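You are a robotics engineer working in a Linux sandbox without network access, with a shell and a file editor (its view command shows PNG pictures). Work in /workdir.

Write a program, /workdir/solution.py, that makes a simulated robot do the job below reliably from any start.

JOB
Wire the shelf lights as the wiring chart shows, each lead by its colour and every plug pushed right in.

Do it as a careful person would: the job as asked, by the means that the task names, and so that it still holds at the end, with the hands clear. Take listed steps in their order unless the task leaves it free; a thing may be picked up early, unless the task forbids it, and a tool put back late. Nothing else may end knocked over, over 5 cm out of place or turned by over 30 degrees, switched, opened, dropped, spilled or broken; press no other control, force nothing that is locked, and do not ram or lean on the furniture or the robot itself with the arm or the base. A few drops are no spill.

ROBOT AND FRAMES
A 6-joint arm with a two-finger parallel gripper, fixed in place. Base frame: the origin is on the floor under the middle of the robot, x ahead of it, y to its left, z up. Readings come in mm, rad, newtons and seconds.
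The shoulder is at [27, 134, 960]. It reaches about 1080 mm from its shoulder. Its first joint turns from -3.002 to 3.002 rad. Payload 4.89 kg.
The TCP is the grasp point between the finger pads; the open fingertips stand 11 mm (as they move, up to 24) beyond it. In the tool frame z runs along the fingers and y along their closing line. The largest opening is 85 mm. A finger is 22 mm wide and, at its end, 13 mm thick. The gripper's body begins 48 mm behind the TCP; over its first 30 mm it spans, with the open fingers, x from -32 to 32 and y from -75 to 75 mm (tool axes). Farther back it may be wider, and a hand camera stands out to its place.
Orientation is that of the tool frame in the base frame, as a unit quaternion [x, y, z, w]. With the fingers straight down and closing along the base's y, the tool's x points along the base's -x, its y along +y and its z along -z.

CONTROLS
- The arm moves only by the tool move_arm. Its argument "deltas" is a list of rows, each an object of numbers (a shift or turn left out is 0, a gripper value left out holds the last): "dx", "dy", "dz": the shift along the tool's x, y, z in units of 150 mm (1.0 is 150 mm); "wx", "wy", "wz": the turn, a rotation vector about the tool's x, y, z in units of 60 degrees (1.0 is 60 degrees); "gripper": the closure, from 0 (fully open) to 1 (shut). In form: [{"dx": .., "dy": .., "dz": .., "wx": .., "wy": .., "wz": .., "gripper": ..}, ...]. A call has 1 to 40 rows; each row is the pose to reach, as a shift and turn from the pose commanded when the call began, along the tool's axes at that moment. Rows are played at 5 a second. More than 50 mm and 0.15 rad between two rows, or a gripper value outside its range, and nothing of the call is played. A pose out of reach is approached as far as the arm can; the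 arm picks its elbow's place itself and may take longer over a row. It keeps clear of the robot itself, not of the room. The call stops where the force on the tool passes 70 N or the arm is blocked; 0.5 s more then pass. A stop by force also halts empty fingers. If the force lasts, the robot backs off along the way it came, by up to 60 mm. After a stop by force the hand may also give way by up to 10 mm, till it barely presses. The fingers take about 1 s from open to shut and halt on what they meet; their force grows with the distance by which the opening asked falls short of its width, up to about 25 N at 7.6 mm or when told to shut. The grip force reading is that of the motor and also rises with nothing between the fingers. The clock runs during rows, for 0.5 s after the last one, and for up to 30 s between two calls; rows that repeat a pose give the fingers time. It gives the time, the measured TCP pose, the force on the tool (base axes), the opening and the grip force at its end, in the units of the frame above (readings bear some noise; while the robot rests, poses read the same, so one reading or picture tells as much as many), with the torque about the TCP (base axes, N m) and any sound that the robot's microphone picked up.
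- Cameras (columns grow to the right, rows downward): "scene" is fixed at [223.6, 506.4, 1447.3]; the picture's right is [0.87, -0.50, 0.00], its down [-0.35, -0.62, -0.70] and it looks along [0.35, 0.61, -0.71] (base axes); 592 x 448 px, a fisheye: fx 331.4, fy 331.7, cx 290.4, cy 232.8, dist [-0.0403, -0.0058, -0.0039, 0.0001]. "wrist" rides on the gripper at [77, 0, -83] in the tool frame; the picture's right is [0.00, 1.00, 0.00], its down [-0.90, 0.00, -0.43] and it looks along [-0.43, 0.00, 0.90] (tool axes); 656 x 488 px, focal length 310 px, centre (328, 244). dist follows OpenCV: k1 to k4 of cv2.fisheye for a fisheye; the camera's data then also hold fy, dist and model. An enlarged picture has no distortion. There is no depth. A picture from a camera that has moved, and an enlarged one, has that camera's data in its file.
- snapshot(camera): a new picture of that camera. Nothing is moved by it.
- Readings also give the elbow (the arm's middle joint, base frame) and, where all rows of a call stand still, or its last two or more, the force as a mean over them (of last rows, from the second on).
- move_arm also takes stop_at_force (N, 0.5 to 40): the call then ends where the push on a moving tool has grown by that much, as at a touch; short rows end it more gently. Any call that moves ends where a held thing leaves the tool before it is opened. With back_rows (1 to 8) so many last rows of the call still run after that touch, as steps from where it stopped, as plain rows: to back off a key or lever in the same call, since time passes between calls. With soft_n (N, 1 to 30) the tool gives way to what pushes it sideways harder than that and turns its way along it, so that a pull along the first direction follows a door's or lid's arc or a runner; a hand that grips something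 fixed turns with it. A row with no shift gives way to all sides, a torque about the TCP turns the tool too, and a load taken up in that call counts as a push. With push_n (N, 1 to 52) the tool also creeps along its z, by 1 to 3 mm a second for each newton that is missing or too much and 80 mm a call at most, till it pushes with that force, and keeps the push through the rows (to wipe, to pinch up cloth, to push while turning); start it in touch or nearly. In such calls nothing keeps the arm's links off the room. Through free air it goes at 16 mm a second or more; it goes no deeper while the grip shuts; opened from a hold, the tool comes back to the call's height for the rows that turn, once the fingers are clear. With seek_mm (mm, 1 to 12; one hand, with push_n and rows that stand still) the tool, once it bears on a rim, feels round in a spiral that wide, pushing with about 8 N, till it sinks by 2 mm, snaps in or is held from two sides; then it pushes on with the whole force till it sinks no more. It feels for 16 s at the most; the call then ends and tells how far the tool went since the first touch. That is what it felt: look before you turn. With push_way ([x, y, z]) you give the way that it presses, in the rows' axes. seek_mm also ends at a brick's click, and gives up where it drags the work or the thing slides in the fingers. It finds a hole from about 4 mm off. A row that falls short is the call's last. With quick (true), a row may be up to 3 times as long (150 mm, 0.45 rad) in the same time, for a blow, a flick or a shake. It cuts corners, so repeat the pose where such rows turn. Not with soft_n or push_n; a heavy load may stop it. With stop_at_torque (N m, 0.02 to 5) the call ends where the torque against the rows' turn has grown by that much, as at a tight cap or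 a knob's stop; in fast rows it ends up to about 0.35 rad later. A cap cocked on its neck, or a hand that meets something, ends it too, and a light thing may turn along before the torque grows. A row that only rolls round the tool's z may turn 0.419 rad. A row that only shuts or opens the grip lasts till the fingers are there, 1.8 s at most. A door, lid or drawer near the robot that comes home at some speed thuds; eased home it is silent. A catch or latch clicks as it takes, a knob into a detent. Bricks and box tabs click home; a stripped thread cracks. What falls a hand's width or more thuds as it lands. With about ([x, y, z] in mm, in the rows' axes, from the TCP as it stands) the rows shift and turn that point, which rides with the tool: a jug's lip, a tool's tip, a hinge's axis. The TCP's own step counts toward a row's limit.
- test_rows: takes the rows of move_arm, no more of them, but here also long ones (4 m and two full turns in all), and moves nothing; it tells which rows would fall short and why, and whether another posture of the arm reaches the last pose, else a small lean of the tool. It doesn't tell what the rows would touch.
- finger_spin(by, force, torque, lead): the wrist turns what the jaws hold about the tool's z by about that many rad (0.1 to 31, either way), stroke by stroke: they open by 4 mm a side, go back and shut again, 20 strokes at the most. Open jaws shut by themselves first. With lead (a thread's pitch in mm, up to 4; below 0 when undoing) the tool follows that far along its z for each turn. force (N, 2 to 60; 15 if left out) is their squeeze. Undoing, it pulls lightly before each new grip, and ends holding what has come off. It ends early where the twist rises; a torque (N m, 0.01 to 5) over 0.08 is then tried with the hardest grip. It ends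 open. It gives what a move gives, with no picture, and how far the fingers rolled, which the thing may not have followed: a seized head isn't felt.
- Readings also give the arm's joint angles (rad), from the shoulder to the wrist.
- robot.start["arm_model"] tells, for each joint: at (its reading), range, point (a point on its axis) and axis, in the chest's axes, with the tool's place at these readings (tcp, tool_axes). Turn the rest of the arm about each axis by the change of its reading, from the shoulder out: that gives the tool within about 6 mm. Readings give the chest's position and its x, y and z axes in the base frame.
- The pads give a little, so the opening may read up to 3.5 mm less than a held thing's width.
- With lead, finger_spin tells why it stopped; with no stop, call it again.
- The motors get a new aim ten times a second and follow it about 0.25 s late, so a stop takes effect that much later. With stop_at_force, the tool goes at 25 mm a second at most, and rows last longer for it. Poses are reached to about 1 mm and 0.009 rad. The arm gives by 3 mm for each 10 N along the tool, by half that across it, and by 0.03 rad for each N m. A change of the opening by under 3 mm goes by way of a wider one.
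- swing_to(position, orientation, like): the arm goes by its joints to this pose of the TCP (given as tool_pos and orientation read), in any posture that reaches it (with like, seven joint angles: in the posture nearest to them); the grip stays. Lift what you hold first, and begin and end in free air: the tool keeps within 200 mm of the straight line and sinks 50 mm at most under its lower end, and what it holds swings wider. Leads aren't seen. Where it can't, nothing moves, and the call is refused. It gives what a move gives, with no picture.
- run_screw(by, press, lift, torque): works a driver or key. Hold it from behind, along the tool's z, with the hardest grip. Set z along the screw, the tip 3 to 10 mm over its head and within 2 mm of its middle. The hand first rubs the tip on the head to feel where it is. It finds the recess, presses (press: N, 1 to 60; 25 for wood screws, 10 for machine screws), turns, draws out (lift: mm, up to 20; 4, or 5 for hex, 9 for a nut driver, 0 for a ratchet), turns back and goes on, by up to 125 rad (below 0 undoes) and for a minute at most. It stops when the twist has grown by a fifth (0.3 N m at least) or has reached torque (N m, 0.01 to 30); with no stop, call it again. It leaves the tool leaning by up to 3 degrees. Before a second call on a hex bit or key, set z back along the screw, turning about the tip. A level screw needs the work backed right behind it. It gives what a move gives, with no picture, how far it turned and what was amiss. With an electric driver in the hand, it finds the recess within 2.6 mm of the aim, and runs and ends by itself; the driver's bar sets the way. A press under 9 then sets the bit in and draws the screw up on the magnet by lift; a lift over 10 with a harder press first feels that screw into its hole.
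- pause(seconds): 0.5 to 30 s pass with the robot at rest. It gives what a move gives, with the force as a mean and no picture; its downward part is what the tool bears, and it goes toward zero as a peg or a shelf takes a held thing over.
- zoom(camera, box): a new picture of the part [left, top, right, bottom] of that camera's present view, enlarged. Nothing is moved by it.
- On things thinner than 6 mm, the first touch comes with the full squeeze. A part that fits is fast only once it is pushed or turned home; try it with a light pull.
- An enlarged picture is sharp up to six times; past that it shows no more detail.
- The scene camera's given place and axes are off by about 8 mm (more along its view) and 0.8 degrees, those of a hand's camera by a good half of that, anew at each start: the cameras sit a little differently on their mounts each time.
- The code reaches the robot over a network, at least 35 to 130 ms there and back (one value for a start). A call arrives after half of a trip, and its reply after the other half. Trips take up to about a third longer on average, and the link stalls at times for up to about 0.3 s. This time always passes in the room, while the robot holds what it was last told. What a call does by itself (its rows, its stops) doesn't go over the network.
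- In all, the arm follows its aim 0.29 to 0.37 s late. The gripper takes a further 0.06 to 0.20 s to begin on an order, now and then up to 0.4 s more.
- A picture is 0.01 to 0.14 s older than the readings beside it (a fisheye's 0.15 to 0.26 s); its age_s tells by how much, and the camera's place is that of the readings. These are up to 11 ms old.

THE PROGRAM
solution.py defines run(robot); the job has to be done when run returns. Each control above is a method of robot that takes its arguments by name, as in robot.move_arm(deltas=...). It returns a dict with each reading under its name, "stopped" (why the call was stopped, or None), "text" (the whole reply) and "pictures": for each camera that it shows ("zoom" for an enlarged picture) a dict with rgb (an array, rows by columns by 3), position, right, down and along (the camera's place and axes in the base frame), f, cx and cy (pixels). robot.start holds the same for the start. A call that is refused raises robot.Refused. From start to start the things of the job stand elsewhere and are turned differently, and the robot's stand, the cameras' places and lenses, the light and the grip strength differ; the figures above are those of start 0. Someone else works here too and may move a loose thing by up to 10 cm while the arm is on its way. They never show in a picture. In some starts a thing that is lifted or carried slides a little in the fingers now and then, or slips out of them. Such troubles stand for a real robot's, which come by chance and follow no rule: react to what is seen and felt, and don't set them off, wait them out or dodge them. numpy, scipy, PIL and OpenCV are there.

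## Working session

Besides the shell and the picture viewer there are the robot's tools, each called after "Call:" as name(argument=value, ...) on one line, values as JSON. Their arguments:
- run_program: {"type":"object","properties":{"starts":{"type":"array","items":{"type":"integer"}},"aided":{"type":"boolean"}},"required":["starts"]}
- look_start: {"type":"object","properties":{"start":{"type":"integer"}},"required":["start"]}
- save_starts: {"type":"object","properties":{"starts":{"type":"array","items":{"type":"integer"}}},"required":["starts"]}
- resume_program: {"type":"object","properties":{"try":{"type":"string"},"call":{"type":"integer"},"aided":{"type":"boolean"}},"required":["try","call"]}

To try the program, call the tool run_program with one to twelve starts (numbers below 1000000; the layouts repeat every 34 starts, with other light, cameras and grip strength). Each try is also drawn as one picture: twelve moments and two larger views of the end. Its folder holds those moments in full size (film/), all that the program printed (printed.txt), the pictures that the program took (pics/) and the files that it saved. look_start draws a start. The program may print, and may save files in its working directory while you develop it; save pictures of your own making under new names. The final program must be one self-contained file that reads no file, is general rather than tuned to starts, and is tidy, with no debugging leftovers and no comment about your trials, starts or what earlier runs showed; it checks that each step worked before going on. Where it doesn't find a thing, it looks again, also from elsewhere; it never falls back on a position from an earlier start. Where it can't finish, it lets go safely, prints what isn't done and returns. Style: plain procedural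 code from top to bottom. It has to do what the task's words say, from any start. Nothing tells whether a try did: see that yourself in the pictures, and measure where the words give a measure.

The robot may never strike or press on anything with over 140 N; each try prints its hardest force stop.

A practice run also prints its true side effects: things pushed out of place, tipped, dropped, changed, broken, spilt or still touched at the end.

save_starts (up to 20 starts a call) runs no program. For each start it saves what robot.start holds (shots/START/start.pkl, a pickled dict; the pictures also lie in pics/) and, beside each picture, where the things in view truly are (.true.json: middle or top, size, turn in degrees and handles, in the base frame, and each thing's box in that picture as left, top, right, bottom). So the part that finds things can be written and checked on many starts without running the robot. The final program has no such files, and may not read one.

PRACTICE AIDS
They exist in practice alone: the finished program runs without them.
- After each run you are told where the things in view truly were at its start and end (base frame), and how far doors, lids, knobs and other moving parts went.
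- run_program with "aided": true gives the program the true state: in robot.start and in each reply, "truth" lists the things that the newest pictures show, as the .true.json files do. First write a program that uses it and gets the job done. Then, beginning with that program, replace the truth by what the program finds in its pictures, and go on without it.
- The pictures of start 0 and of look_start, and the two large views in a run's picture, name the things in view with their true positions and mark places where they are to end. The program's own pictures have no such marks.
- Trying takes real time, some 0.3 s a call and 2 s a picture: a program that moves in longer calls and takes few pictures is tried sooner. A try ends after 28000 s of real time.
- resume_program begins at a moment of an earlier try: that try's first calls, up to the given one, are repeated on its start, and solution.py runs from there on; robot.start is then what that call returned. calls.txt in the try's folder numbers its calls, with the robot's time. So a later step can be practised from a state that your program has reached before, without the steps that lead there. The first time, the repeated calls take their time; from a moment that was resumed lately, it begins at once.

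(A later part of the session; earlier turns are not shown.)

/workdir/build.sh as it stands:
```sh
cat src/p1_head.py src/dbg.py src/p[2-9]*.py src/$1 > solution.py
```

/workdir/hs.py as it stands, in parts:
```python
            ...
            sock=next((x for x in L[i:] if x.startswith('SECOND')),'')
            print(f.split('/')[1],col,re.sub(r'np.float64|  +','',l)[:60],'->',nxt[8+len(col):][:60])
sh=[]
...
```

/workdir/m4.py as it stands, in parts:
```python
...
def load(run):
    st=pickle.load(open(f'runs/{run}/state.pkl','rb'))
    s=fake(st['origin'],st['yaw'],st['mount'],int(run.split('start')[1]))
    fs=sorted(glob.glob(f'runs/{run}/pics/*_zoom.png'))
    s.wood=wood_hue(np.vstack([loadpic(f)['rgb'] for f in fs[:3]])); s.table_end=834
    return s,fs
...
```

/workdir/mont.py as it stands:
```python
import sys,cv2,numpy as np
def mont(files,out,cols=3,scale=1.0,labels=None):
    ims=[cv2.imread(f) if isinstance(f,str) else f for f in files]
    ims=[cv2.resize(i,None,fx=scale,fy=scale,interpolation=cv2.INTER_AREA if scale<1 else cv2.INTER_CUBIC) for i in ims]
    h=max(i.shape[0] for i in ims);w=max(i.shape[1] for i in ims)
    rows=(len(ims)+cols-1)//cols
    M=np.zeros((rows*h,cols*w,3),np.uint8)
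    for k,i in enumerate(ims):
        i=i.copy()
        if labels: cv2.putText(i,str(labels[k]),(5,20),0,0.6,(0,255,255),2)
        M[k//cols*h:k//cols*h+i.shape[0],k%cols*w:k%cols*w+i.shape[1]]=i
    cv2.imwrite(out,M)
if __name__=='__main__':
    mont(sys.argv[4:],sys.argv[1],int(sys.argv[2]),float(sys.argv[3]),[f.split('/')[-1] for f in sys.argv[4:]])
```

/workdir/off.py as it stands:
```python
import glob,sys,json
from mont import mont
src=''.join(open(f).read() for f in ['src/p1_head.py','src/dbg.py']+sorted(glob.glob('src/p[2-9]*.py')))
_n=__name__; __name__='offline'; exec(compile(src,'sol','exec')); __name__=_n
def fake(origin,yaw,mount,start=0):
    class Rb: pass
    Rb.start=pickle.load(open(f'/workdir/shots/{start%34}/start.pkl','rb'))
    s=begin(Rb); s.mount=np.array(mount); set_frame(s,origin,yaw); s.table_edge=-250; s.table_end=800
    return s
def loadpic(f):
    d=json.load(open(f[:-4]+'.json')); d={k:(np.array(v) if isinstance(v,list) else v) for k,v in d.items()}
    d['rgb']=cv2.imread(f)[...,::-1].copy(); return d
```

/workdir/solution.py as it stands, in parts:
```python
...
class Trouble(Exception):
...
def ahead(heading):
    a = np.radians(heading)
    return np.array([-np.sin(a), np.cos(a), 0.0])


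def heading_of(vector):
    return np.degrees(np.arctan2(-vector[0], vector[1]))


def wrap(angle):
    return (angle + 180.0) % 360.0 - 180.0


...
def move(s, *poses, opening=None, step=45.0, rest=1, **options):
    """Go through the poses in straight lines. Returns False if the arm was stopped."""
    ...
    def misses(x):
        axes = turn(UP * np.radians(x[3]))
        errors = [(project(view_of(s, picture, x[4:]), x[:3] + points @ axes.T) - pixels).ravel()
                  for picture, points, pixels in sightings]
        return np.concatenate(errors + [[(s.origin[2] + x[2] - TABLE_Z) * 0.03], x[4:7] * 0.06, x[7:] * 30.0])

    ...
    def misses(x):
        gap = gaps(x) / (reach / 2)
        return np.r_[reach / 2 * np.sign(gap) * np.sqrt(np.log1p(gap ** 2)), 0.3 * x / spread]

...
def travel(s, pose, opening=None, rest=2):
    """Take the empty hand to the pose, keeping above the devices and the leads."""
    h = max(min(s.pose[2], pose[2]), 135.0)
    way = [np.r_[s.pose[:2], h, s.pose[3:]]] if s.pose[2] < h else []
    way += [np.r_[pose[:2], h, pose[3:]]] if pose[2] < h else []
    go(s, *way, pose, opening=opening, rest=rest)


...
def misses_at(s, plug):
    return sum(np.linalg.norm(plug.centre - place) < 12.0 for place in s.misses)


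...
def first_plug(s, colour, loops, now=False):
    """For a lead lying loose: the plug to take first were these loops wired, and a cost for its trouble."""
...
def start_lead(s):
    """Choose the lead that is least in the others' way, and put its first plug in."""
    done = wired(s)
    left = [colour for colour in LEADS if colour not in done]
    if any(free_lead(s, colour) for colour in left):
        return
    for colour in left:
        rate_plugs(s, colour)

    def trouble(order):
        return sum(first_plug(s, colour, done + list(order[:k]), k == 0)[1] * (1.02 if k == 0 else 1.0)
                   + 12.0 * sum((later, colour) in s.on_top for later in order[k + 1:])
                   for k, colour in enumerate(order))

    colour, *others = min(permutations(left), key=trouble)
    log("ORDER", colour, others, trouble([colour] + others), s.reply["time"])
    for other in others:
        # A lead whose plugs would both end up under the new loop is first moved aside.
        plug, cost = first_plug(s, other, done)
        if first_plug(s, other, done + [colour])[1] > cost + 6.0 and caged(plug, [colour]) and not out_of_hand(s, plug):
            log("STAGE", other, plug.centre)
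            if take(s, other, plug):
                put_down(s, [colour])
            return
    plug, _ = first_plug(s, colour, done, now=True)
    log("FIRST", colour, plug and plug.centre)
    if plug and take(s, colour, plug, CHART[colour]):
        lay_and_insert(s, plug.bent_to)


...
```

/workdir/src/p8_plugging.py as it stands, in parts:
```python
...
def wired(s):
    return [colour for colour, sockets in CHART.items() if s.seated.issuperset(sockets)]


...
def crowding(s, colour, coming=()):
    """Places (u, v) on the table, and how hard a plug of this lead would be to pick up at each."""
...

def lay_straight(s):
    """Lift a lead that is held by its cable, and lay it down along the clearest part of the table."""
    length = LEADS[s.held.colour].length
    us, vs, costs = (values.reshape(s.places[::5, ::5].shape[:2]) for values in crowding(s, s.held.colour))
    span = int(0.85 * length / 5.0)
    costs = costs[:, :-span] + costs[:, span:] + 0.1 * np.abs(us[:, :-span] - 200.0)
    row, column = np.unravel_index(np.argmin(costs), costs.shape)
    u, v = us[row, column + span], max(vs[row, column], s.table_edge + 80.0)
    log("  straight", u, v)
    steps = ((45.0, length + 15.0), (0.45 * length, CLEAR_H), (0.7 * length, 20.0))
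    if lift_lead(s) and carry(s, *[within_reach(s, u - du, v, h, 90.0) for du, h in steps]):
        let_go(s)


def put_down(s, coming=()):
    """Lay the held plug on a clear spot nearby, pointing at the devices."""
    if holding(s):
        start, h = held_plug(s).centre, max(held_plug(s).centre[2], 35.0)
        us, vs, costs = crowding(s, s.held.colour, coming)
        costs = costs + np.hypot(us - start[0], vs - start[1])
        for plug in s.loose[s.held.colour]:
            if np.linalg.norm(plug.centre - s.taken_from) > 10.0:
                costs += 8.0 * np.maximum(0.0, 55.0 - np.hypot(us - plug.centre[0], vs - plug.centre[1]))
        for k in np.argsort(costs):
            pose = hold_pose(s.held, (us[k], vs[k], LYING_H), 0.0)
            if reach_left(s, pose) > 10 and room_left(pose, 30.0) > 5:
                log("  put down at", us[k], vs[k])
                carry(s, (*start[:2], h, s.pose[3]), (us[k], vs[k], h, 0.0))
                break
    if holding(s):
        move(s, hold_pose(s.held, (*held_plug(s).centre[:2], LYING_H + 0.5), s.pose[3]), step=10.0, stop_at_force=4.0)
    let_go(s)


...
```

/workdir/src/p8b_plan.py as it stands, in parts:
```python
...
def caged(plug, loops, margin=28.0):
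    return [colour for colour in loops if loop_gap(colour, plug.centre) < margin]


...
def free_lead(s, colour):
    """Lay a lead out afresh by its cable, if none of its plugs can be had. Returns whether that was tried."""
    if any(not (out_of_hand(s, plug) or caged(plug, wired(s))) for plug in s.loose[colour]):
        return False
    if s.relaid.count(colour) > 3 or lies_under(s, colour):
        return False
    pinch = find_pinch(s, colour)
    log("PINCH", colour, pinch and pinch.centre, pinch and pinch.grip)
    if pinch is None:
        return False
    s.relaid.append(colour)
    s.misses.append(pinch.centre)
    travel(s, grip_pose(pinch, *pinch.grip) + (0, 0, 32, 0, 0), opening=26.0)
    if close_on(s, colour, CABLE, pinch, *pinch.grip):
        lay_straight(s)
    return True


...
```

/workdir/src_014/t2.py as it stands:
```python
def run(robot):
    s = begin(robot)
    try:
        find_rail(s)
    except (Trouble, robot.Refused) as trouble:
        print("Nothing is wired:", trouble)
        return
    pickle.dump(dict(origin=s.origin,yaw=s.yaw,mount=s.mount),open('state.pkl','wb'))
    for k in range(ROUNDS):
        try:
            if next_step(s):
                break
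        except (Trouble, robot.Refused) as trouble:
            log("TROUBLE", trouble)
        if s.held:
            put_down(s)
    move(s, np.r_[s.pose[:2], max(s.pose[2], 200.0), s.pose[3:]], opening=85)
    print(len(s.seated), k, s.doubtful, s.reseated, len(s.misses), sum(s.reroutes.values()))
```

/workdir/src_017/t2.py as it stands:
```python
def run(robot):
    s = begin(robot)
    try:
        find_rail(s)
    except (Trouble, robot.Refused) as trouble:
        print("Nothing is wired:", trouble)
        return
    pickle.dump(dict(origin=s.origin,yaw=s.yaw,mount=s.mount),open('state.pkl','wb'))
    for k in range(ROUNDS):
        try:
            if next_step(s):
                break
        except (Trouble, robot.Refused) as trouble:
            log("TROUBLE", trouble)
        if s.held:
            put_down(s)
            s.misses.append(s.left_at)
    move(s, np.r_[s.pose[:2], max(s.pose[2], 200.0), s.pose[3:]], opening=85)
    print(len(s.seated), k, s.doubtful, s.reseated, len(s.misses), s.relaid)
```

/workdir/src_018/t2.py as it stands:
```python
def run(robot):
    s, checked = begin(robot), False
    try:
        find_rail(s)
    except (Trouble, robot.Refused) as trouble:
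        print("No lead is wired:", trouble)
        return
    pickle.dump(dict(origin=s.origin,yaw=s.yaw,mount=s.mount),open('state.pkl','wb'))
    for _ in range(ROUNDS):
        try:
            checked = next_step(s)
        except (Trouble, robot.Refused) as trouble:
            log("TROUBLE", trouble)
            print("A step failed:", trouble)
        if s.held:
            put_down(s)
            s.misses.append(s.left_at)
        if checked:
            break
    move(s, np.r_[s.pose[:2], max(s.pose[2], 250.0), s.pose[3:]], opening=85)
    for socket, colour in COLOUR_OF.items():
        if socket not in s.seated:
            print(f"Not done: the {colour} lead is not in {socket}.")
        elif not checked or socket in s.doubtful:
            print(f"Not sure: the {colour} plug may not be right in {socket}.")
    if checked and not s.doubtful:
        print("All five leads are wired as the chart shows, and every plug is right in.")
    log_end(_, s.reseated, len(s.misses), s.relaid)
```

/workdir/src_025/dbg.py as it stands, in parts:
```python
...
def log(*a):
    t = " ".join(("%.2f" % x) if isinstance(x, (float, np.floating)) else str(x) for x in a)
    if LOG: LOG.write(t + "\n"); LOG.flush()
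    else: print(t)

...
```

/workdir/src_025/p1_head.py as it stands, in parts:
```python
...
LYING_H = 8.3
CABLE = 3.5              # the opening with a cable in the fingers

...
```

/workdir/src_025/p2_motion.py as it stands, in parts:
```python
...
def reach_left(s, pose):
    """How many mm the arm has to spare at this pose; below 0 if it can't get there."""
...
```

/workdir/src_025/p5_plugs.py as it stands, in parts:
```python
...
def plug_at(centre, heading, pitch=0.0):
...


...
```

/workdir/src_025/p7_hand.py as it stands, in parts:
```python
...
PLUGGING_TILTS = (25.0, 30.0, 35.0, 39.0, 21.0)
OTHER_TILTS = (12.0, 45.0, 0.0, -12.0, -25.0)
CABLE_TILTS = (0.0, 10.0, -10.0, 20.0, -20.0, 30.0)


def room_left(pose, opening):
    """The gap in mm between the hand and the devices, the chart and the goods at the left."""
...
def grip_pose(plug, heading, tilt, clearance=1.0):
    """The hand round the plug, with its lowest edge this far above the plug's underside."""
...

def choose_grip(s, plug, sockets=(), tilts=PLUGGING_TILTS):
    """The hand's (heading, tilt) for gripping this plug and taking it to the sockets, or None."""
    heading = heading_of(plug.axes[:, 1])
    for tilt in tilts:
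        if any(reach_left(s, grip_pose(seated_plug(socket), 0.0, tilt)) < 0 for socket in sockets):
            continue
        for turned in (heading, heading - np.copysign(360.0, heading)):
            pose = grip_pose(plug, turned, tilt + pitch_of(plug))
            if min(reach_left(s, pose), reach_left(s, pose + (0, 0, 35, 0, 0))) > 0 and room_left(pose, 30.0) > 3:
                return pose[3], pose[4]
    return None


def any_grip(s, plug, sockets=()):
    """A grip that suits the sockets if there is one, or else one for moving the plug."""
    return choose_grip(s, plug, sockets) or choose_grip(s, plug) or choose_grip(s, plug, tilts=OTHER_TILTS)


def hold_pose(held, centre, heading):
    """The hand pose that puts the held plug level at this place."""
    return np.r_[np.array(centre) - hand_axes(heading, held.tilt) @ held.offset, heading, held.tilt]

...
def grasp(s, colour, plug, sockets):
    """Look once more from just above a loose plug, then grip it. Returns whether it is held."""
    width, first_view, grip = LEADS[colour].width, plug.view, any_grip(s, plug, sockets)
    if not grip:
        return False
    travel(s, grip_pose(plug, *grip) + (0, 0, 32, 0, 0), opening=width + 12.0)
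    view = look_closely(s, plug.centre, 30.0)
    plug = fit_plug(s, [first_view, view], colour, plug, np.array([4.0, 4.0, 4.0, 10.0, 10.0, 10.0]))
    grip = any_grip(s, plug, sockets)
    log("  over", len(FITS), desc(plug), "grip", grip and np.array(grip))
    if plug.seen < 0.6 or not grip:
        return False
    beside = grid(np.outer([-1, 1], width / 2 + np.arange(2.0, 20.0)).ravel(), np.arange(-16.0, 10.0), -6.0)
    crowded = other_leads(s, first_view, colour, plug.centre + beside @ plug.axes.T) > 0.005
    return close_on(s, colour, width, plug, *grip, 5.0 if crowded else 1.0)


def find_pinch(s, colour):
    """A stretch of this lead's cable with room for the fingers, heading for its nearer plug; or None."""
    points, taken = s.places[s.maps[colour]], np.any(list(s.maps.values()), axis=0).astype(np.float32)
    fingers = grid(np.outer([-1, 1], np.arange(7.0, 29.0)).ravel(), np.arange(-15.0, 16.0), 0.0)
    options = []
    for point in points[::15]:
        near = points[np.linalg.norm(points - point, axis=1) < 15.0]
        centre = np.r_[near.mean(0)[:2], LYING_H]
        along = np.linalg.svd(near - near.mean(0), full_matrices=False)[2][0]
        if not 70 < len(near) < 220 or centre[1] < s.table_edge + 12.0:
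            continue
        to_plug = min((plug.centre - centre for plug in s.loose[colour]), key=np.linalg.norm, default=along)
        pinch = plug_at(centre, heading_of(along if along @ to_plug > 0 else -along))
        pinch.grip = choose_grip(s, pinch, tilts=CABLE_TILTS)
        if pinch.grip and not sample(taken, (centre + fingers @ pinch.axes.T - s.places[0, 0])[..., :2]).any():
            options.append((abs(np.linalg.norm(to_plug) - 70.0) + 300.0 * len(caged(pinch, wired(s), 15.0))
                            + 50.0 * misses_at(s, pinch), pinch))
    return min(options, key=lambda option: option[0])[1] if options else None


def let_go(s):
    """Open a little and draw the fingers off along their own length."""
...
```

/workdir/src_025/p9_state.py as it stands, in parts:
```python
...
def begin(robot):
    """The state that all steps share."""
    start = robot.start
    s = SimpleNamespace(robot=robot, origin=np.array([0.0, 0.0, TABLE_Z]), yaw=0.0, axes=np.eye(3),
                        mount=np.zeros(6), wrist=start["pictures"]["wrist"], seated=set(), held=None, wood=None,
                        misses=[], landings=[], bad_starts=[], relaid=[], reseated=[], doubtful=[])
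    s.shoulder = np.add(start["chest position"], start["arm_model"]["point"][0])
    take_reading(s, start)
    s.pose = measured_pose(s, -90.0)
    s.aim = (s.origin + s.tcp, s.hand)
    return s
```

```bash
cd /workdir && python - <<'EOF'
import glob,re,cv2,numpy as np
from mont import mont
fs=[];labs=[]
for d in sorted(glob.glob('runs/02[0-6]_*')+glob.glob('runs/01[78]_*')):
    try: L=open(d+'/log.txt').read().split('\n')
    except: continue
    n=0
    for l in L:
        if l.startswith('SURVEY'): n=int(l.split()[1])
        if l.startswith('  straight'):
            fs+= [f'{d}/map{n:02d}.jpg',f'{d}/map{n+1:02d}.jpg']; labs+=[d[5:]+' %d'%n,'after']
print(len(fs))
mont(fs[:18],'v/a.jpg',4,0.62,labs[:18])
mont(fs[18:],'v/b.jpg',4,0.62,labs[18:])
EOF
```

```text
34
```

View /workdir/v/a.jpg

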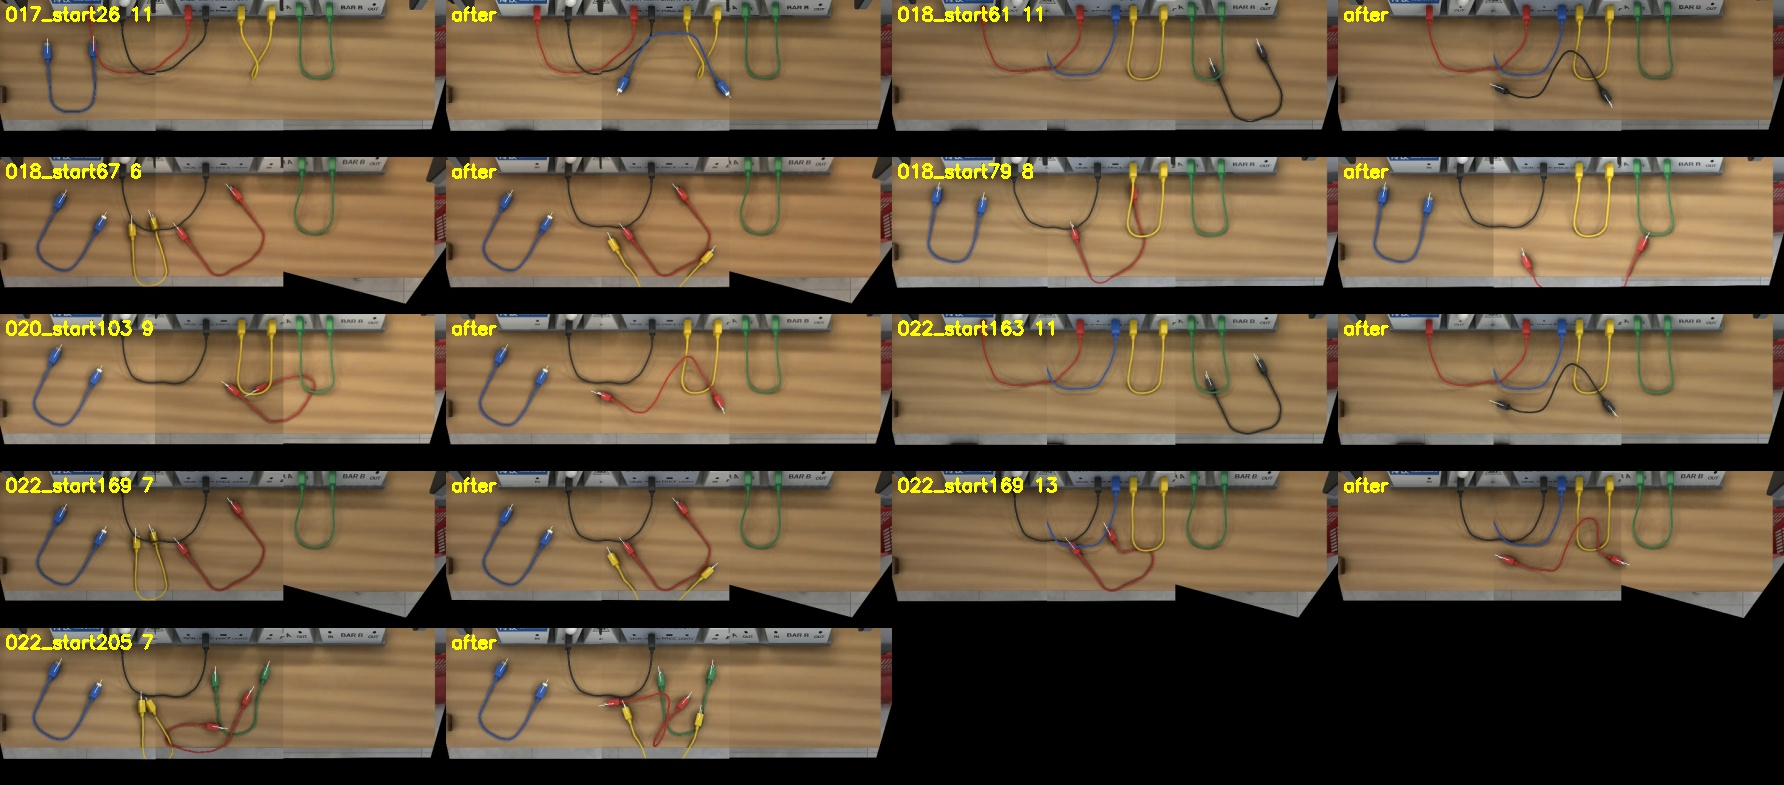

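View /workdir/v/b.jpg

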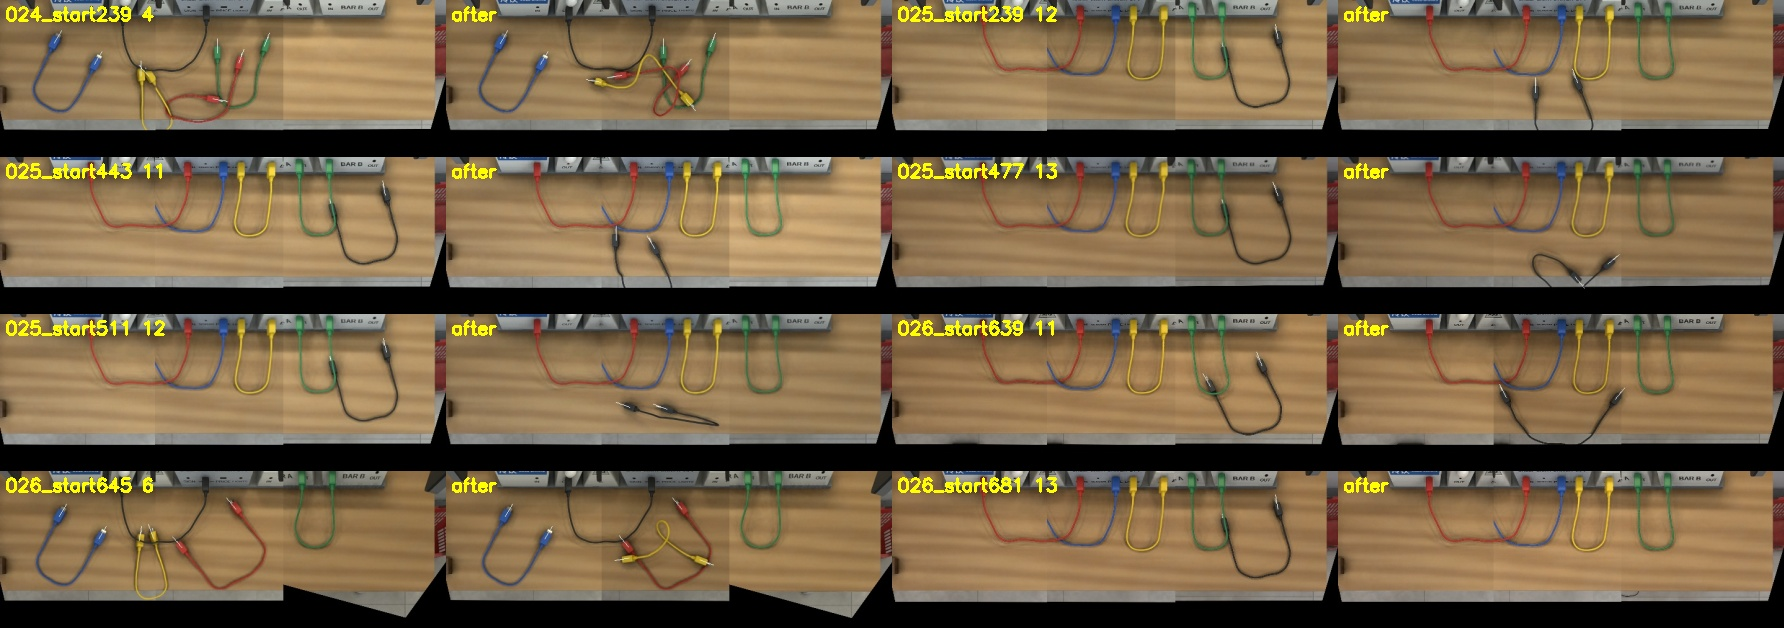

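```bash
cd /workdir && grep -E "^(ORDER|FIRST|STAGE|SECOND|PINCH|SURVEY)|loose|on top|MISS" runs/026_start645/log.txt | sed -e 's/np.float64//g; s/  */ /g' | cut -c1-150 | head -60; grep -E "^(calib|ORDER|FIRST|STAGE|SECOND|PINCH)|loose black|near|MISS" runs/026_start639/log.txt | sed -e 's/np.float64//g; s/  */ /g' | cut -c1-150 | tail -22 | head -14
python - <<'EOF'
from off import *
for run,start,pl in (('026_start681',681,(712.5,-54.1,15.5)),('026_start639',639,(673,-87,27))):
    st=pickle.load(open(f'runs/{run}/state.pkl','rb'))
    s=fake(st['origin'],st['yaw'],st['mount'],start)
    for dh in (0,-8,-15,-20):
        p=plug_at((pl[0],pl[1],8.3),pl[2]+dh)
        print(run,dh,[(t,round(min(reach_left(s,grip_pose(p,pl[2]+dh,t)),reach_left(s,grip_pose(p,pl[2]+dh,t)+(0,0,35,0,0))))) for t in (0,12,21,25,30,35,39,45,52)])
EOF
```

```text
 on top {('green', 'black')}
 loose red [([351.0, -52.0], 40, 0.95), ([222.0, -148.0], 40, 0.98)]
 loose black [([562.0, -92.0], 20, 0.95), ([437.0, -136.0], 20, 0.86)]
 loose blue [([20.0, -124.0], -30, 1.0), ([-77.0, -70.0], -30, 1.0)]
 loose yellow [([74.0, -143.0], 20, 0.91), ([152.0, -123.0], 20, 0.95)]
 loose green [([517.0, -48.0], 0, 1.0), ([437.0, -47.0], 0, 1.0)]
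SURVEY 1 fits so far 0
ORDER green ['yellow', 'red', 'black', 'blue'] 14.00 45.20
FIRST green [437.47 -47.48 8.3 ]
 on top set()
 loose red [([350.0, -52.0], 40, 0.96), ([222.0, -148.0], 40, 0.99)]
 loose black [([562.0, -93.0], 20, 0.96), ([445.0, -133.0], 10, 0.8)]
 loose blue [([20.0, -125.0], -30, 0.99), ([-76.0, -71.0], -30, 1.0)]
 loose yellow [([74.0, -144.0], 20, 0.9), ([152.0, -123.0], 20, 0.95)]
 loose green [([578.0, -195.0], -50, 0.89)]
SURVEY 2 fits so far 3
SECOND green [ 577.97 -195.41 8.3 ] bar B IN 119.80
 on top {('green', 'black')}
 loose red [([222.0, -148.0], 40, 0.99), ([350.0, -52.0], 40, 0.94)]
 loose black [([562.0, -92.0], 20, 0.93), ([445.0, -134.0], 10, 0.82)]
 loose blue [([20.0, -124.0], -30, 1.0), ([-76.0, -70.0], -30, 1.0)]
 loose yellow [([74.0, -143.0], 20, 0.9), ([152.0, -123.0], 20, 0.96)]
 loose green [([609.0, -124.0], -40, 1.0)]
SURVEY 3 fits so far 7
SECOND green [ 609.06 -123.75 8.3 ] bar B IN 158.20
 on top {('green', 'black')}
 loose red [([351.0, -52.0], 40, 0.96), ([222.0, -148.0], 40, 0.99)]
 loose black [([562.0, -93.0], 20, 0.97), ([445.0, -133.0], 10, 0.81)]
 loose blue [([20.0, -125.0], -30, 1.0), ([-76.0, -70.0], -30, 1.0)]
 loose yellow [([74.0, -144.0], 20, 0.9), ([152.0, -123.0], 20, 0.96)]
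 loose green []
SURVEY 4 fits so far 10
ORDER black ['yellow', 'blue', 'red'] 14.03 203.30
FIRST black [ 444.98 -132.89 8.3 ]
 on top {('black', 'yellow'), ('black', 'red')}
 loose red [([350.0, -52.0], 40, 0.95), ([222.0, -148.0], 40, 0.99)]
 loose black [([276.0, -189.0], -80, 0.83)]
 loose blue [([19.0, -125.0], -30, 0.99), ([-77.0, -71.0], -30, 1.0)]
 loose yellow [([74.0, -143.0], 20, 0.9), ([152.0, -123.0], 20, 0.94)]
 loose green []
SURVEY 5 fits so far 13
SECOND black [ 276.15 -189.34 8.3 ] driver SENSOR 283.90
 on top {('yellow', 'black')}
 loose red [([351.0, -52.0], 40, 0.95), ([221.0, -146.0], 40, 1.0)]
 loose black []
 loose blue [([20.0, -124.0], -30, 1.0), ([-77.0, -70.0], -30, 1.0)]
 loose yellow [([117.0, -129.0], -10, 0.9), ([151.0, -122.0], 20, 0.87)]
 loose green []
SURVEY 6 fits so far 16
PINCH yellow [ 110.61 -199.09 8.3 ] ((-7.6426096727682395), (0.0))
 on top {('yellow', 'red')}
 loose red [([351.0, -53.0], 40, 0.95), ([221.0, -144.0], 40, 0.85)]
 loose black []
 loose blue [([19.0, -125.0], -30, 1.0), ([-77.0, -70.0], -30, 1.0)]
 loose yellow [([223.0, -171.0], 100, 0.96), ([394.0, -175.0], -110, 0.93)]
 loose green []
SURVEY 7 fits so far 16
ORDER yellow ['blue', 'red'] 11.01 399.80
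STAGE red [351.15 -52.58 8.3 ]
 on top {('yellow', 'red')}
 loose black [([675.0, -86.0], 20, 0.73), ([553.0, -135.0], 20, 0.58)]
ORDER blue ['black'] 8.05 432.60
FIRST blue [-78.57 -92.57 8.3 ]
 near 23 c=[-78.95 -91.95 8.15] hd=19.3 pitch=1.5 roll=-0.4 seen=1.00 err=-1.00 sc=-1.00 cov 0.00
 loose black [([676.0, -85.0], 20, 0.73), ([550.0, -135.0], 30, 0.56)]
SECOND blue [ 321.93 -185.71 8.3 ] driver PRICE 519.60
 near 26 c=[ 320.95 -185.37 8.19] hd=-69.5 pitch=3.5 roll=0.5 seen=1.00 err=-1.00 sc=-1.00 cov 0.00
 loose black [([674.0, -84.0], 20, 0.75), ([553.0, -135.0], 20, 0.56)]
ORDER black [] 6.13 563.40
FIRST black [674.47 -84.42 8.3 ]
 near 32 c=[673.97 -87.9 8.05] hd=26.3 pitch=-1.8 roll=2.8 seen=0.71 err=-1.00 sc=-1.00 cov 0.00
 MISS
 loose black [([550.0, -135.0], 30, 0.58), ([674.0, -86.0], 20, 0.75)]
PINCH black [ 582.17 -198.94 8.3 ] ((24.36759960063129), (0.0))
026_start681 0 [(0, -67), (12, -44), (21, -28), (25, -22), (30, -15), (35, -9), (39, -4), (45, 1), (52, 5)]
026_start681 -8 [(0, -67), (12, -37), (21, -16), (25, -8), (30, 2), (35, 10), (39, 16), (45, 23), (52, 28)]
026_start681 -15 [(0, -67), (12, -32), (21, -7), (25, 3), (30, 15), (35, 25), (39, 31), (45, 39), (52, 45)]
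026_start681 -20 [(0, -67), (12, -28), (21, -1), (25, 10), (30, 23), (35, 34), (39, 41), (45, 50), (52, 55)]
026_start639 0 [(0, -23), (12, -15), (21, -11), (25, -9), (30, -8), (35, -7), (39, -7), (45, -8), (52, -10)]
026_start639 -8 [(0, -23), (12, -7), (21, 3), (25, 7), (30, 11), (35, 15), (39, 17), (45, 20), (52, 22)]
026_start639 -15 [(0, -23), (12, -1), (21, 14), (25, 20), (30, 27), (35, 33), (39, 38), (45, 43), (52, 46)]
026_start639 -20 [(0, -23), (12, 4), (21, 22), (25, 29), (30, 38), (35, 46), (39, 51), (45, 57), (52, 62)]
```

```bash
cd /workdir && python - <<'EOF'
def sub(p, old, new):
    t=open(p).read()
    assert t.count(old)==1, (p, old, t.count(old))
    open(p,'w').write(t.replace(old,new))

p='src/p7_hand.py'
sub(p,'''def choose_grip(s, plug, sockets=(), tilts=PLUGGING_TILTS):
    """The hand's (heading, tilt) for gripping this plug and taking it to the sockets, or None."""
    heading = heading_of(plug.axes[:, 1])
''','''def choose_grip(s, plug, sockets=(), tilts=PLUGGING_TILTS, skew=0.0):
    """The hand's (heading, tilt) for gripping this plug and taking it to the sockets, or None."""
    heading = heading_of(plug.axes[:, 1]) + skew
''')
sub(p,'''    """A grip that suits the sockets if there is one, or else one for moving the plug."""
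    return choose_grip(s, plug, sockets) or choose_grip(s, plug) or choose_grip(s, plug, tilts=OTHER_TILTS)
''','''    """A grip that suits the sockets if there is one, or else one for moving the plug.

    At the end of the arm's reach it may be a little askew: the fingers turn the plug as they shut.
    """
    return (choose_grip(s, plug, sockets) or choose_grip(s, plug) or choose_grip(s, plug, sockets, skew=-SKEW)
            or choose_grip(s, plug, sockets, skew=SKEW) or choose_grip(s, plug, tilts=OTHER_TILTS))
''')
sub(p,'''CABLE_TILTS = (0.0, 10.0, -10.0, 20.0, -20.0, 30.0)
''','''CABLE_TILTS = (0.0, 10.0, -10.0, 20.0, -20.0, 30.0)
SKEW = 13.0
''')
sub(p,'''    travel(s, grip_pose(plug, *grip) + (0, 0, 32, 0, 0), opening=width + 12.0)
''','''    skew = abs(wrap(grip[0] - heading_of(plug.axes[:, 1])))
    travel(s, grip_pose(plug, *grip) + (0, 0, 32, 0, 0), opening=width + 12.0 + skew / 2)
''')
sub(p,'''    """A stretch of this lead's cable with room for the fingers, heading for its nearer plug; or None."""''',
'''    """A stretch of this lead's cable with room for the fingers, heading for its nearer .plug; or None."""''')
sub(p,'''        to_plug = min((plug.centre - centre for plug in s.loose[colour]), key=np.linalg.norm, default=along)
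        pinch = plug_at(centre, heading_of(along if along @ to_plug > 0 else -along))
        pinch.grip = choose_grip(s, pinch, tilts=CABLE_TILTS)
''','''        plug = min(s.loose[colour] or [plug_at(centre, 0.0)], key=lambda plug: np.linalg.norm(plug.centre - centre))
        to_plug = plug.centre - centre
        pinch = plug_at(centre, heading_of(along if along @ to_plug > 0 else -along))
        pinch.plug, pinch.grip = plug, choose_grip(s, pinch, tilts=CABLE_TILTS)
''')
sub(p,'''            options.append((abs(np.linalg.norm(to_plug) - 70.0) + 300.0 * len(caged(pinch, wired(s), 15.0))
                            + 50.0 * misses_at(s, pinch), pinch))
''','''            tried = sum(np.linalg.norm(centre - place) < 20.0 for place in s.pinches)
            options.append((abs(np.linalg.norm(to_plug) - 60.0) + 300.0 * len(caged(pinch, wired(s), 15.0))
                            + 50.0 * tried + 2.0 * abs(pinch.grip[1]), pinch))
''')

p='src/p8_plugging.py'
t=open(p).read()
a=t.index('def lay_straight'); b=t.index('def put_down')
t=t[:a]+'''def drag_out(s, plug):
    """Drag a lead by its held cable till this plug lies clear, keeping its plugs away from the table's edge."""
    us, vs, costs = crowding(s, s.held.colour)
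    shifts = np.column_stack([us - plug.centre[0], vs - plug.centre[1]])
    distances = np.linalg.norm(shifts, axis=1)
    # A cable can pull its plug along, but hardly push it.
    costs += distances + 5.0 * np.maximum(0.0, 40.0 - distances + shifts @ ahead(s.pose[3])[:2])
    for other in s.loose[s.held.colour]:
        costs += 20.0 * np.maximum(0.0, s.table_edge + 55.0 - other.centre[1] - shifts[:, 1])
    lifted, options = s.pose + (0, 0, 8, 0, 0), []
    for k in np.argsort(costs)[:400:8]:
        pose = lifted + (*shifts[k], 0, 0, 0)
        if reach_left(s, pose) > 0 and room_left(pose, 26.0) > 3:
            grip = choose_grip(s, plug_at(plug.centre + (*0.8 * shifts[k], 0), heading_of(plug.axes[:, 1])))
            options.append((costs[k] + 150.0 * (not grip), tuple(pose)))
    log("  drag", plug.centre, options and np.array(min(options)[1]) - lifted)
    if options:
        move(s, lifted, min(options)[1], step=10.0, stop_at_force=4.0)
    let_go(s)


'''+t[b:]
open(p,'w').write(t)

p='src/p8b_plan.py'
sub(p,'"""Lay a lead out afresh by its cable, if none','"""Drag a lead out by its cable, if none')
sub(p,"    s.misses.append(pinch.centre)\n","    s.pinches.append(pinch.centre)\n")
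sub(p,"        lay_straight(s)\n","        drag_out(s, pinch.plug)\n")
sub('src/p9_state.py',"misses=[], landings=[], bad_starts=[],","misses=[], pinches=[], landings=[], bad_starts=[],")
sub('src/p1_head.py',"CABLE = 3.5 ","CABLE = 2.7 ")
EOF
sh build.sh t2.py && python -m py_compile solution.py; cat src/t3.py; cat src/t1.py; python - <<'EOF'
import json,glob
fs=sorted(glob.glob('/workdir/runs/026_start645/pics/*'))
print(len(fs), fs[:8], fs[-4:])
EOF
```

```text
def run(robot):
    robot.start["arm_model"] = dict(point=[[60.0, 0.0, 0.0]])
    if "wrist" not in robot.start.get("pictures", ()): robot.start["pictures"] = robot.snapshot(camera="wrist")["pictures"]
    s = begin(robot)
    s.mount=np.array([0.7655938496590741, 3.1812814715741906, 4.153916889609264, 0.004122031666366258, -0.00612318009751735, 0.00210769062787115])
    set_frame(s,[85.22009917523056, 797.2616783308547, 739.8661977289888],-0.029043610667457614)
    s.pose[3]=wrap(s.pose[3])
    for c in ['red', 'black', 'blue', 'yellow']:
        if c in CHART:
            for n in CHART[c]: s.seated[n]=c
        elif c: s.seated[c]=next(k for k in CHART if c in CHART[k])
    pickle.dump(dict(origin=s.origin,yaw=s.yaw,mount=s.mount),open('state.pkl','wb'))
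    for k in range(5):
        try:
            if next_step(s):
                break
        except (Trouble, robot.Refused) as trouble:
            log("TROUBLE", trouble)
        if s.held:
            put_down(s)
            s.misses.append(s.left_at)
    move(s, np.r_[s.pose[:2], max(s.pose[2], 200.0), s.pose[3:]], opening=85)
    print(len(s.seated), k, s.doubtful, s.reseated, len(s.misses), s.relaid)
def run(robot):
    s = begin(robot)
    first = find_rail(s)
    calibrate(s, first)
    pics=[]
    for u in (40, 320, 600):
        for slope in (75,70,65,60,55,50):
            pose = looking_pose(s, np.array([u, -150.0, 0]), 370, 0, slope)
            if reach_left(s, pose) > 0: break
        log(u, slope, pose, reach_left(s,pose))
        go(s, pose); pics.append(look(s).picture)
    pickle.dump(dict(origin=s.origin,yaw=s.yaw,mount=s.mount,pics=pics),open('state.pkl','wb'))
196 ['/workdir/runs/026_start645/pics/000_scene.json', '/workdir/runs/026_start645/pics/000_scene.png', '/workdir/runs/026_start645/pics/000_wrist.json', '/workdir/runs/026_start645/pics/000_wrist.png', '/workdir/runs/026_start645/pics/003_wrist.json', '/workdir/runs/026_start645/pics/003_wrist.png', '/workdir/runs/026_start645/pics/006_wrist.json', '/workdir/runs/026_start645/pics/006_wrist.png'] ['/workdir/runs/026_start645/pics/399_zoom.json', '/workdir/runs/026_start645/pics/399_zoom.png', '/workdir/runs/026_start645/pics/401_zoom.json', '/workdir/runs/026_start645/pics/401_zoom.png']
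```

```bash
cd /workdir && cat > stress.sh <<'EOF'
sh build.sh t2.py
python - <<'PY'
t=open('solution.py').read()
old="    colour, *others = min(permutations(left), key=trouble)\n"
assert old in t
t=t.replace(old,"""    pref = ['black', 'red', 'green', 'yellow', 'blue']
    colour, *others = min(permutations(left), key=lambda o: [100 * sum((l, c) in s.on_top for k, c in enumerate(o) for l in o[k + 1:]) + 10 * (first_plug(s, o[0], done)[1] > 9)] + [pref.index(c) for c in o])
""")
old="    for other in others:\n"
assert old in t
t=t.replace(old,"    for other in []:\n")
open('solution.py','w').write(t)
PY
EOF
sh stress.sh; python -m py_compile solution.py; grep -n "pref" solution.py | cut -c1-80
```

```text
1259:    pref = ['black', 'red', 'green', 'yellow', 'blue']
1260:    colour, *others = min(permutations(left), key=lambda o: [100 * sum((l, 
```

Call:
run_program(starts=[680,682,685,687,691,706])

```text
start 680: the program ran to its end; ended at 743 s after 332 calls; force stops 0; side effects: none; picture: runs/027_start680/film.png
truly, at the start (base frame, mm): red lead middle [224.0, 592.0, 743.0]; red plug middle [150.0, 699.0, 747.0], turned -3.0 degrees; red plug middle [310.0, 690.0, 747.0], turned -3.0 degrees; black lead middle [500.0, 495.0, 740.0]; black plug middle [479.0, 614.0, 748.0], turned -23.0 degrees; black plug middle [600.0, 561.0, 747.0], turned -23.0 degrees; blue lead middle [-26.0, 542.0, 743.0]; blue plug middle [-84.0, 635.0, 747.0], turned 2.0 degrees; blue plug middle [26.0, 640.0, 747.0], turned 2.0 degrees; yellow lead middle [95.0, 540.0, 743.0]; yellow plug middle [104.0, 639.0, 747.0], turned -29.0 degrees; yellow plug middle [175.0, 600.0, 747.0], turned -29.0 degrees; green lead middle [481.0, 590.0, 743.0]; green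 plug middle [434.0, 677.0, 747.0], turned 5.0 degrees; green plug middle [514.0, 683.0, 747.0], turned 5.0 degrees
truly, at the end (base frame, mm): red lead middle [158.0, 647.0, 760.0]; red plug middle [35.0, 733.0, 784.0], turned 0.0 degrees; red plug middle [278.0, 733.0, 784.0], turned 0.0 degrees; black lead middle [208.0, 650.0, 759.0]; black plug middle [103.0, 735.0, 784.0], turned 0.0 degrees; black plug middle [316.0, 735.0, 784.0], turned 0.0 degrees; blue lead middle [273.0, 646.0, 761.0]; blue plug middle [190.0, 732.0, 784.0], turned 0.0 degrees; blue plug middle [354.0, 732.0, 784.0], turned 0.0 degrees; yellow lead middle [425.0, 646.0, 763.0]; yellow plug middle [392.0, 733.0, 784.0], turned 0.0 degrees; yellow plug middle [457.0, 733.0, 784.0], turned 0.0 degrees; green lead middle [583.0, 646.0, 762.0]; green plug middle [553.0, 733.0, 784.0], turned 0.0 degrees; green plug middle [617.0, 733.0, 784.0], turned 0.0 degrees; wiring chart middle [335.0, 990.0, 953.0], turned 2.0 degrees
All five leads are wired as the chart shows, and every plug is right in.
12 [] 0 ['yellow', 'red']

start 682: the program ran to its end; ended at 745 s after 309 calls; force stops 0; side effects: none; picture: runs/027_start682/film.png
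truly, at the start (base frame, mm): red lead middle [619.0, 124.0, 743.0]; red plug middle [640.0, 251.0, 747.0], turned -47.0 degrees; red plug middle [749.0, 134.0, 747.0], turned -47.0 degrees; black lead middle [723.0, -109.0, 740.0]; black plug middle [757.0, 6.0, 747.0], turned -49.0 degrees; black plug middle [843.0, -94.0, 747.0], turned -49.0 degrees; blue lead middle [367.0, 381.0, 743.0]; yellow lead middle [456.0, 215.0, 743.0]; green lead middle [581.0, 77.0, 745.0]; green plug middle [608.0, 180.0, 748.0], turned -33.0 degrees; green plug middle [672.0, 112.0, 748.0], turned -44.0 degrees
truly, at the end (base frame, mm): red lead middle [500.0, 346.0, 759.0]; red plug middle [472.0, 493.0, 784.0], turned -45.0 degrees; red plug middle [644.0, 322.0, 784.0], turned -45.0 degrees; black lead middle [535.0, 313.0, 760.0]; black plug middle [521.0, 447.0, 784.0], turned -45.0 degrees; black plug middle [672.0, 296.0, 784.0], turned -45.0 degrees; blue lead middle [577.0, 265.0, 762.0]; blue plug middle [581.0, 384.0, 783.0], turned -45.0 degrees; blue plug middle [698.0, 268.0, 784.0], turned -45.0 degrees; yellow lead middle [684.0, 159.0, 762.0]; yellow plug middle [725.0, 241.0, 784.0], turned -45.0 degrees; yellow plug middle [770.0, 195.0, 783.0], turned -45.0 degrees; green lead middle [799.0, 45.0, 762.0]; green plug middle [838.0, 127.0, 784.0], turned -45.0 degrees; green plug middle [884.0, 82.0, 784.0], turned -45.0 degrees; wiring chart middle [874.0, 465.0, 953.0], turned -45.0 degrees
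All five leads are wired as the chart shows, and every plug is right in.
10 [] 0 []

start 685: the program ran to its end; ended at 751 s after 308 calls; force stops 0; side effects: none; picture: runs/027_start685/film.png
truly, at the start (base frame, mm): red lead middle [290.0, 465.0, 743.0]; red plug middle [285.0, 593.0, 747.0], turned -35.0 degrees; red plug middle [416.0, 502.0, 747.0], turned -36.0 degrees; black lead middle [711.0, 438.0, 743.0]; black plug middle [654.0, 544.0, 747.0], turned -5.0 degrees; black plug middle [785.0, 533.0, 747.0], turned -5.0 degrees; blue lead middle [13.0, 428.0, 743.0]; blue plug middle [-21.0, 533.0, 747.0], turned -12.0 degrees; blue plug middle [87.0, 510.0, 747.0], turned -12.0 degrees; yellow lead middle [318.0, 392.0, 743.0]; yellow plug middle [260.0, 472.0, 748.0], turned 12.0 degrees; yellow plug middle [336.0, 490.0, 748.0], turned 13.0 degrees; green lead middle [427.0, 489.0, 743.0]; green plug middle [410.0, 586.0, 747.0], turned -14.0 degrees; green plug middle [488.0, 567.0, 747.0], turned -14.0 degrees
truly, at the end (base frame, mm): red lead middle [208.0, 546.0, 760.0]; red plug middle [85.0, 633.0, 784.0], turned 0.0 degrees; red plug middle [328.0, 633.0, 784.0], turned 0.0 degrees; black lead middle [260.0, 550.0, 759.0]; black plug middle [153.0, 635.0, 784.0], turned 0.0 degrees; black plug middle [366.0, 635.0, 784.0], turned 0.0 degrees; blue lead middle [323.0, 546.0, 761.0]; blue plug middle [240.0, 632.0, 784.0], turned 0.0 degrees; blue plug middle [404.0, 632.0, 784.0], turned 0.0 degrees; yellow lead middle [473.0, 546.0, 763.0]; yellow plug middle [442.0, 633.0, 784.0], turned 0.0 degrees; yellow plug middle [507.0, 633.0, 784.0], turned 0.0 degrees; green lead middle [634.0, 546.0,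 762.0]; green plug middle [603.0, 633.0, 784.0], turned 0.0 degrees; green plug middle [667.0, 632.0, 784.0], turned 0.0 degrees; wiring chart middle [393.0, 890.0, 953.0], turned 1.0 degrees
All five leads are wired as the chart shows, and every plug is right in.
10 [] 0 []

start 687: the program ran to its end; ended at 746 s after 334 calls; force stops 0; side effects: none; picture: runs/027_start687/film.png
truly, at the start (base frame, mm): red lead middle [329.0, 553.0, 744.0]; red plug middle [240.0, 645.0, 747.0], turned 8.0 degrees; red plug middle [397.0, 666.0, 747.0], turned 4.0 degrees; black lead middle [621.0, 529.0, 743.0]; black plug middle [601.0, 647.0, 747.0], turned -24.0 degrees; black plug middle [722.0, 594.0, 747.0], turned -24.0 degrees; blue lead middle [-56.0, 584.0, 743.0]; blue plug middle [-96.0, 686.0, 747.0], turned -8.0 degrees; blue plug middle [12.0, 670.0, 747.0], turned -8.0 degrees; yellow lead middle [115.0, 531.0, 743.0]; yellow plug middle [110.0, 630.0, 747.0], turned -21.0 degrees; yellow plug middle [185.0, 602.0, 747.0], turned -21.0 degrees; green lead middle [408.0, 561.0, 743.0]; green plug middle [357.0, 646.0, 747.0], turned 7.0 degrees; green plug middle [437.0, 656.0, 747.0], turned 7.0 degrees
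truly, at the end (base frame, mm): red lead middle [158.0, 647.0, 760.0]; red plug middle [35.0, 733.0, 784.0], turned 0.0 degrees; red plug middle [278.0, 733.0, 784.0], turned 0.0 degrees; black lead middle [208.0, 650.0, 759.0]; black plug middle [103.0, 735.0, 784.0], turned 0.0 degrees; black plug middle [316.0, 735.0, 784.0], turned 0.0 degrees; blue lead middle [273.0, 646.0, 761.0]; blue plug middle [190.0, 732.0, 784.0], turned 0.0 degrees; blue plug middle [354.0, 732.0, 784.0], turned 0.0 degrees; yellow lead middle [425.0, 646.0, 763.0]; yellow plug middle [392.0, 733.0, 784.0], turned 0.0 degrees; yellow plug middle [457.0, 733.0, 784.0], turned 0.0 degrees; green lead middle [584.0, 646.0, 763.0]; green plug middle [553.0, 733.0, 784.0], turned 0.0 degrees; green plug middle [617.0, 732.0, 784.0], turned 0.0 degrees; wiring chart middle [340.0, 997.0, 953.0], turned 0.0 degrees
All five leads are wired as the chart shows, and every plug is right in.
12 [] 0 ['yellow', 'yellow']

start 691: the program ran to its end; ended at 741 s after 334 calls; force stops 0; side effects: none; picture: runs/027_start691/film.png
truly, at the start (base frame, mm): red lead middle [649.0, 250.0, 743.0]; red plug middle [648.0, 380.0, 747.0], turned -38.0 degrees; red plug middle [775.0, 282.0, 747.0], turned -38.0 degrees; black lead middle [878.0, -25.0, 743.0]; black plug middle [898.0, 94.0, 747.0], turned -42.0 degrees; black plug middle [995.0, 5.0, 747.0], turned -42.0 degrees; blue lead middle [384.0, 515.0, 743.0]; blue plug middle [435.0, 613.0, 747.0], turned -58.0 degrees; blue plug middle [494.0, 520.0, 747.0], turned -58.0 degrees; yellow lead middle [489.0, 341.0, 743.0]; yellow plug middle [496.0, 439.0, 747.0], turned -28.0 degrees; yellow plug middle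 [567.0, 402.0, 747.0], turned -28.0 degrees; green lead middle [752.0, 104.0, 743.0]; green plug middle [765.0, 202.0, 747.0], turned -31.0 degrees; green plug middle [833.0, 161.0, 747.0], turned -31.0 degrees; bottle cap middle [284.0, 692.0, 910.0], turned -150.0 degrees
truly, at the end (base frame, mm): red lead middle [569.0, 417.0, 760.0]; red plug middle [543.0, 564.0, 784.0], turned -45.0 degrees; red plug middle [715.0, 392.0, 784.0], turned -45.0 degrees; black lead middle [606.0, 383.0, 759.0]; black plug middle [592.0, 518.0, 784.0], turned -45.0 degrees; black plug middle [743.0, 367.0, 784.0], turned -45.0 degrees; blue lead middle [649.0, 335.0, 760.0]; blue plug middle [652.0, 454.0, 784.0], turned -45.0 degrees; blue plug middle [768.0, 338.0, 783.0], turned -45.0 degrees; yellow lead middle [756.0, 228.0, 763.0]; yellow plug middle [795.0, 312.0, 784.0], turned -45.0 degrees; yellow plug middle [841.0, 266.0, 784.0], turned -45.0 degrees; green lead middle [870.0, 115.0, 762.0]; green plug middle [909.0, 198.0, 784.0], turned -45.0 degrees; green plug middle [954.0, 153.0, 784.0], turned -45.0 degrees; wiring chart middle [941.0, 528.0, 953.0], turned -44.0 degrees
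All five leads are wired as the chart shows, and every plug is right in.
12 [] 0 ['yellow', 'blue']

start 706: the program ran to its end; ended at 759 s after 332 calls; force stops 0; side effects: none; picture: runs/027_start706/film.png
truly, at the start (base frame, mm): red lead middle [415.0, 480.0, 743.0]; red plug middle [343.0, 588.0, 747.0], turned -5.0 degrees; red plug middle [503.0, 575.0, 747.0], turned -4.0 degrees; black lead middle [797.0, 412.0, 742.0]; black plug middle [692.0, 471.0, 747.0], turned 28.0 degrees; black plug middle [809.0, 532.0, 747.0], turned 28.0 degrees; blue lead middle [90.0, 466.0, 743.0]; blue plug middle [140.0, 565.0, 747.0], turned 3.0 degrees; yellow lead middle [265.0, 459.0, 743.0]; yellow plug middle [220.0, 547.0, 747.0], turned 3.0 degrees; yellow plug middle [300.0, 552.0, 747.0], turned 3.0 degrees; green lead middle [575.0, 458.0, 743.0]; green plug middle [563.0, 556.0, 747.0], turned -17.0 degrees; green plug middle [640.0, 533.0, 747.0], turned -17.0 degrees; bottle cap middle [-138.0, 540.0, 910.0], turned -105.0 degrees
truly, at the end (base frame, mm): red lead middle [257.0, 548.0, 759.0]; red plug middle [135.0, 633.0, 784.0], turned 0.0 degrees; red plug middle [378.0, 633.0, 784.0], turned 0.0 degrees; black lead middle [308.0, 549.0, 759.0]; black plug middle [203.0, 635.0, 784.0], turned 1.0 degrees; black plug middle [416.0, 635.0, 784.0], turned 0.0 degrees; blue lead middle [371.0, 546.0, 762.0]; blue plug middle [290.0, 632.0, 784.0], turned 0.0 degrees; blue plug middle [454.0, 633.0, 784.0], turned 0.0 degrees; yellow lead middle [525.0, 546.0, 763.0]; yellow plug middle [492.0, 633.0, 784.0], turned 0.0 degrees; yellow plug middle [557.0, 633.0, 784.0], turned 0.0 degrees; green lead middle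 [684.0, 546.0, 762.0]; green plug middle [653.0, 633.0, 784.0], turned 0.0 degrees; green plug middle [717.0, 633.0, 784.0], turned 0.0 degrees; wiring chart middle [440.0, 897.0, 953.0], turned 0.0 degrees
All five leads are wired as the chart shows, and every plug is right in.
12 [] 0 ['yellow', 'yellow']
```

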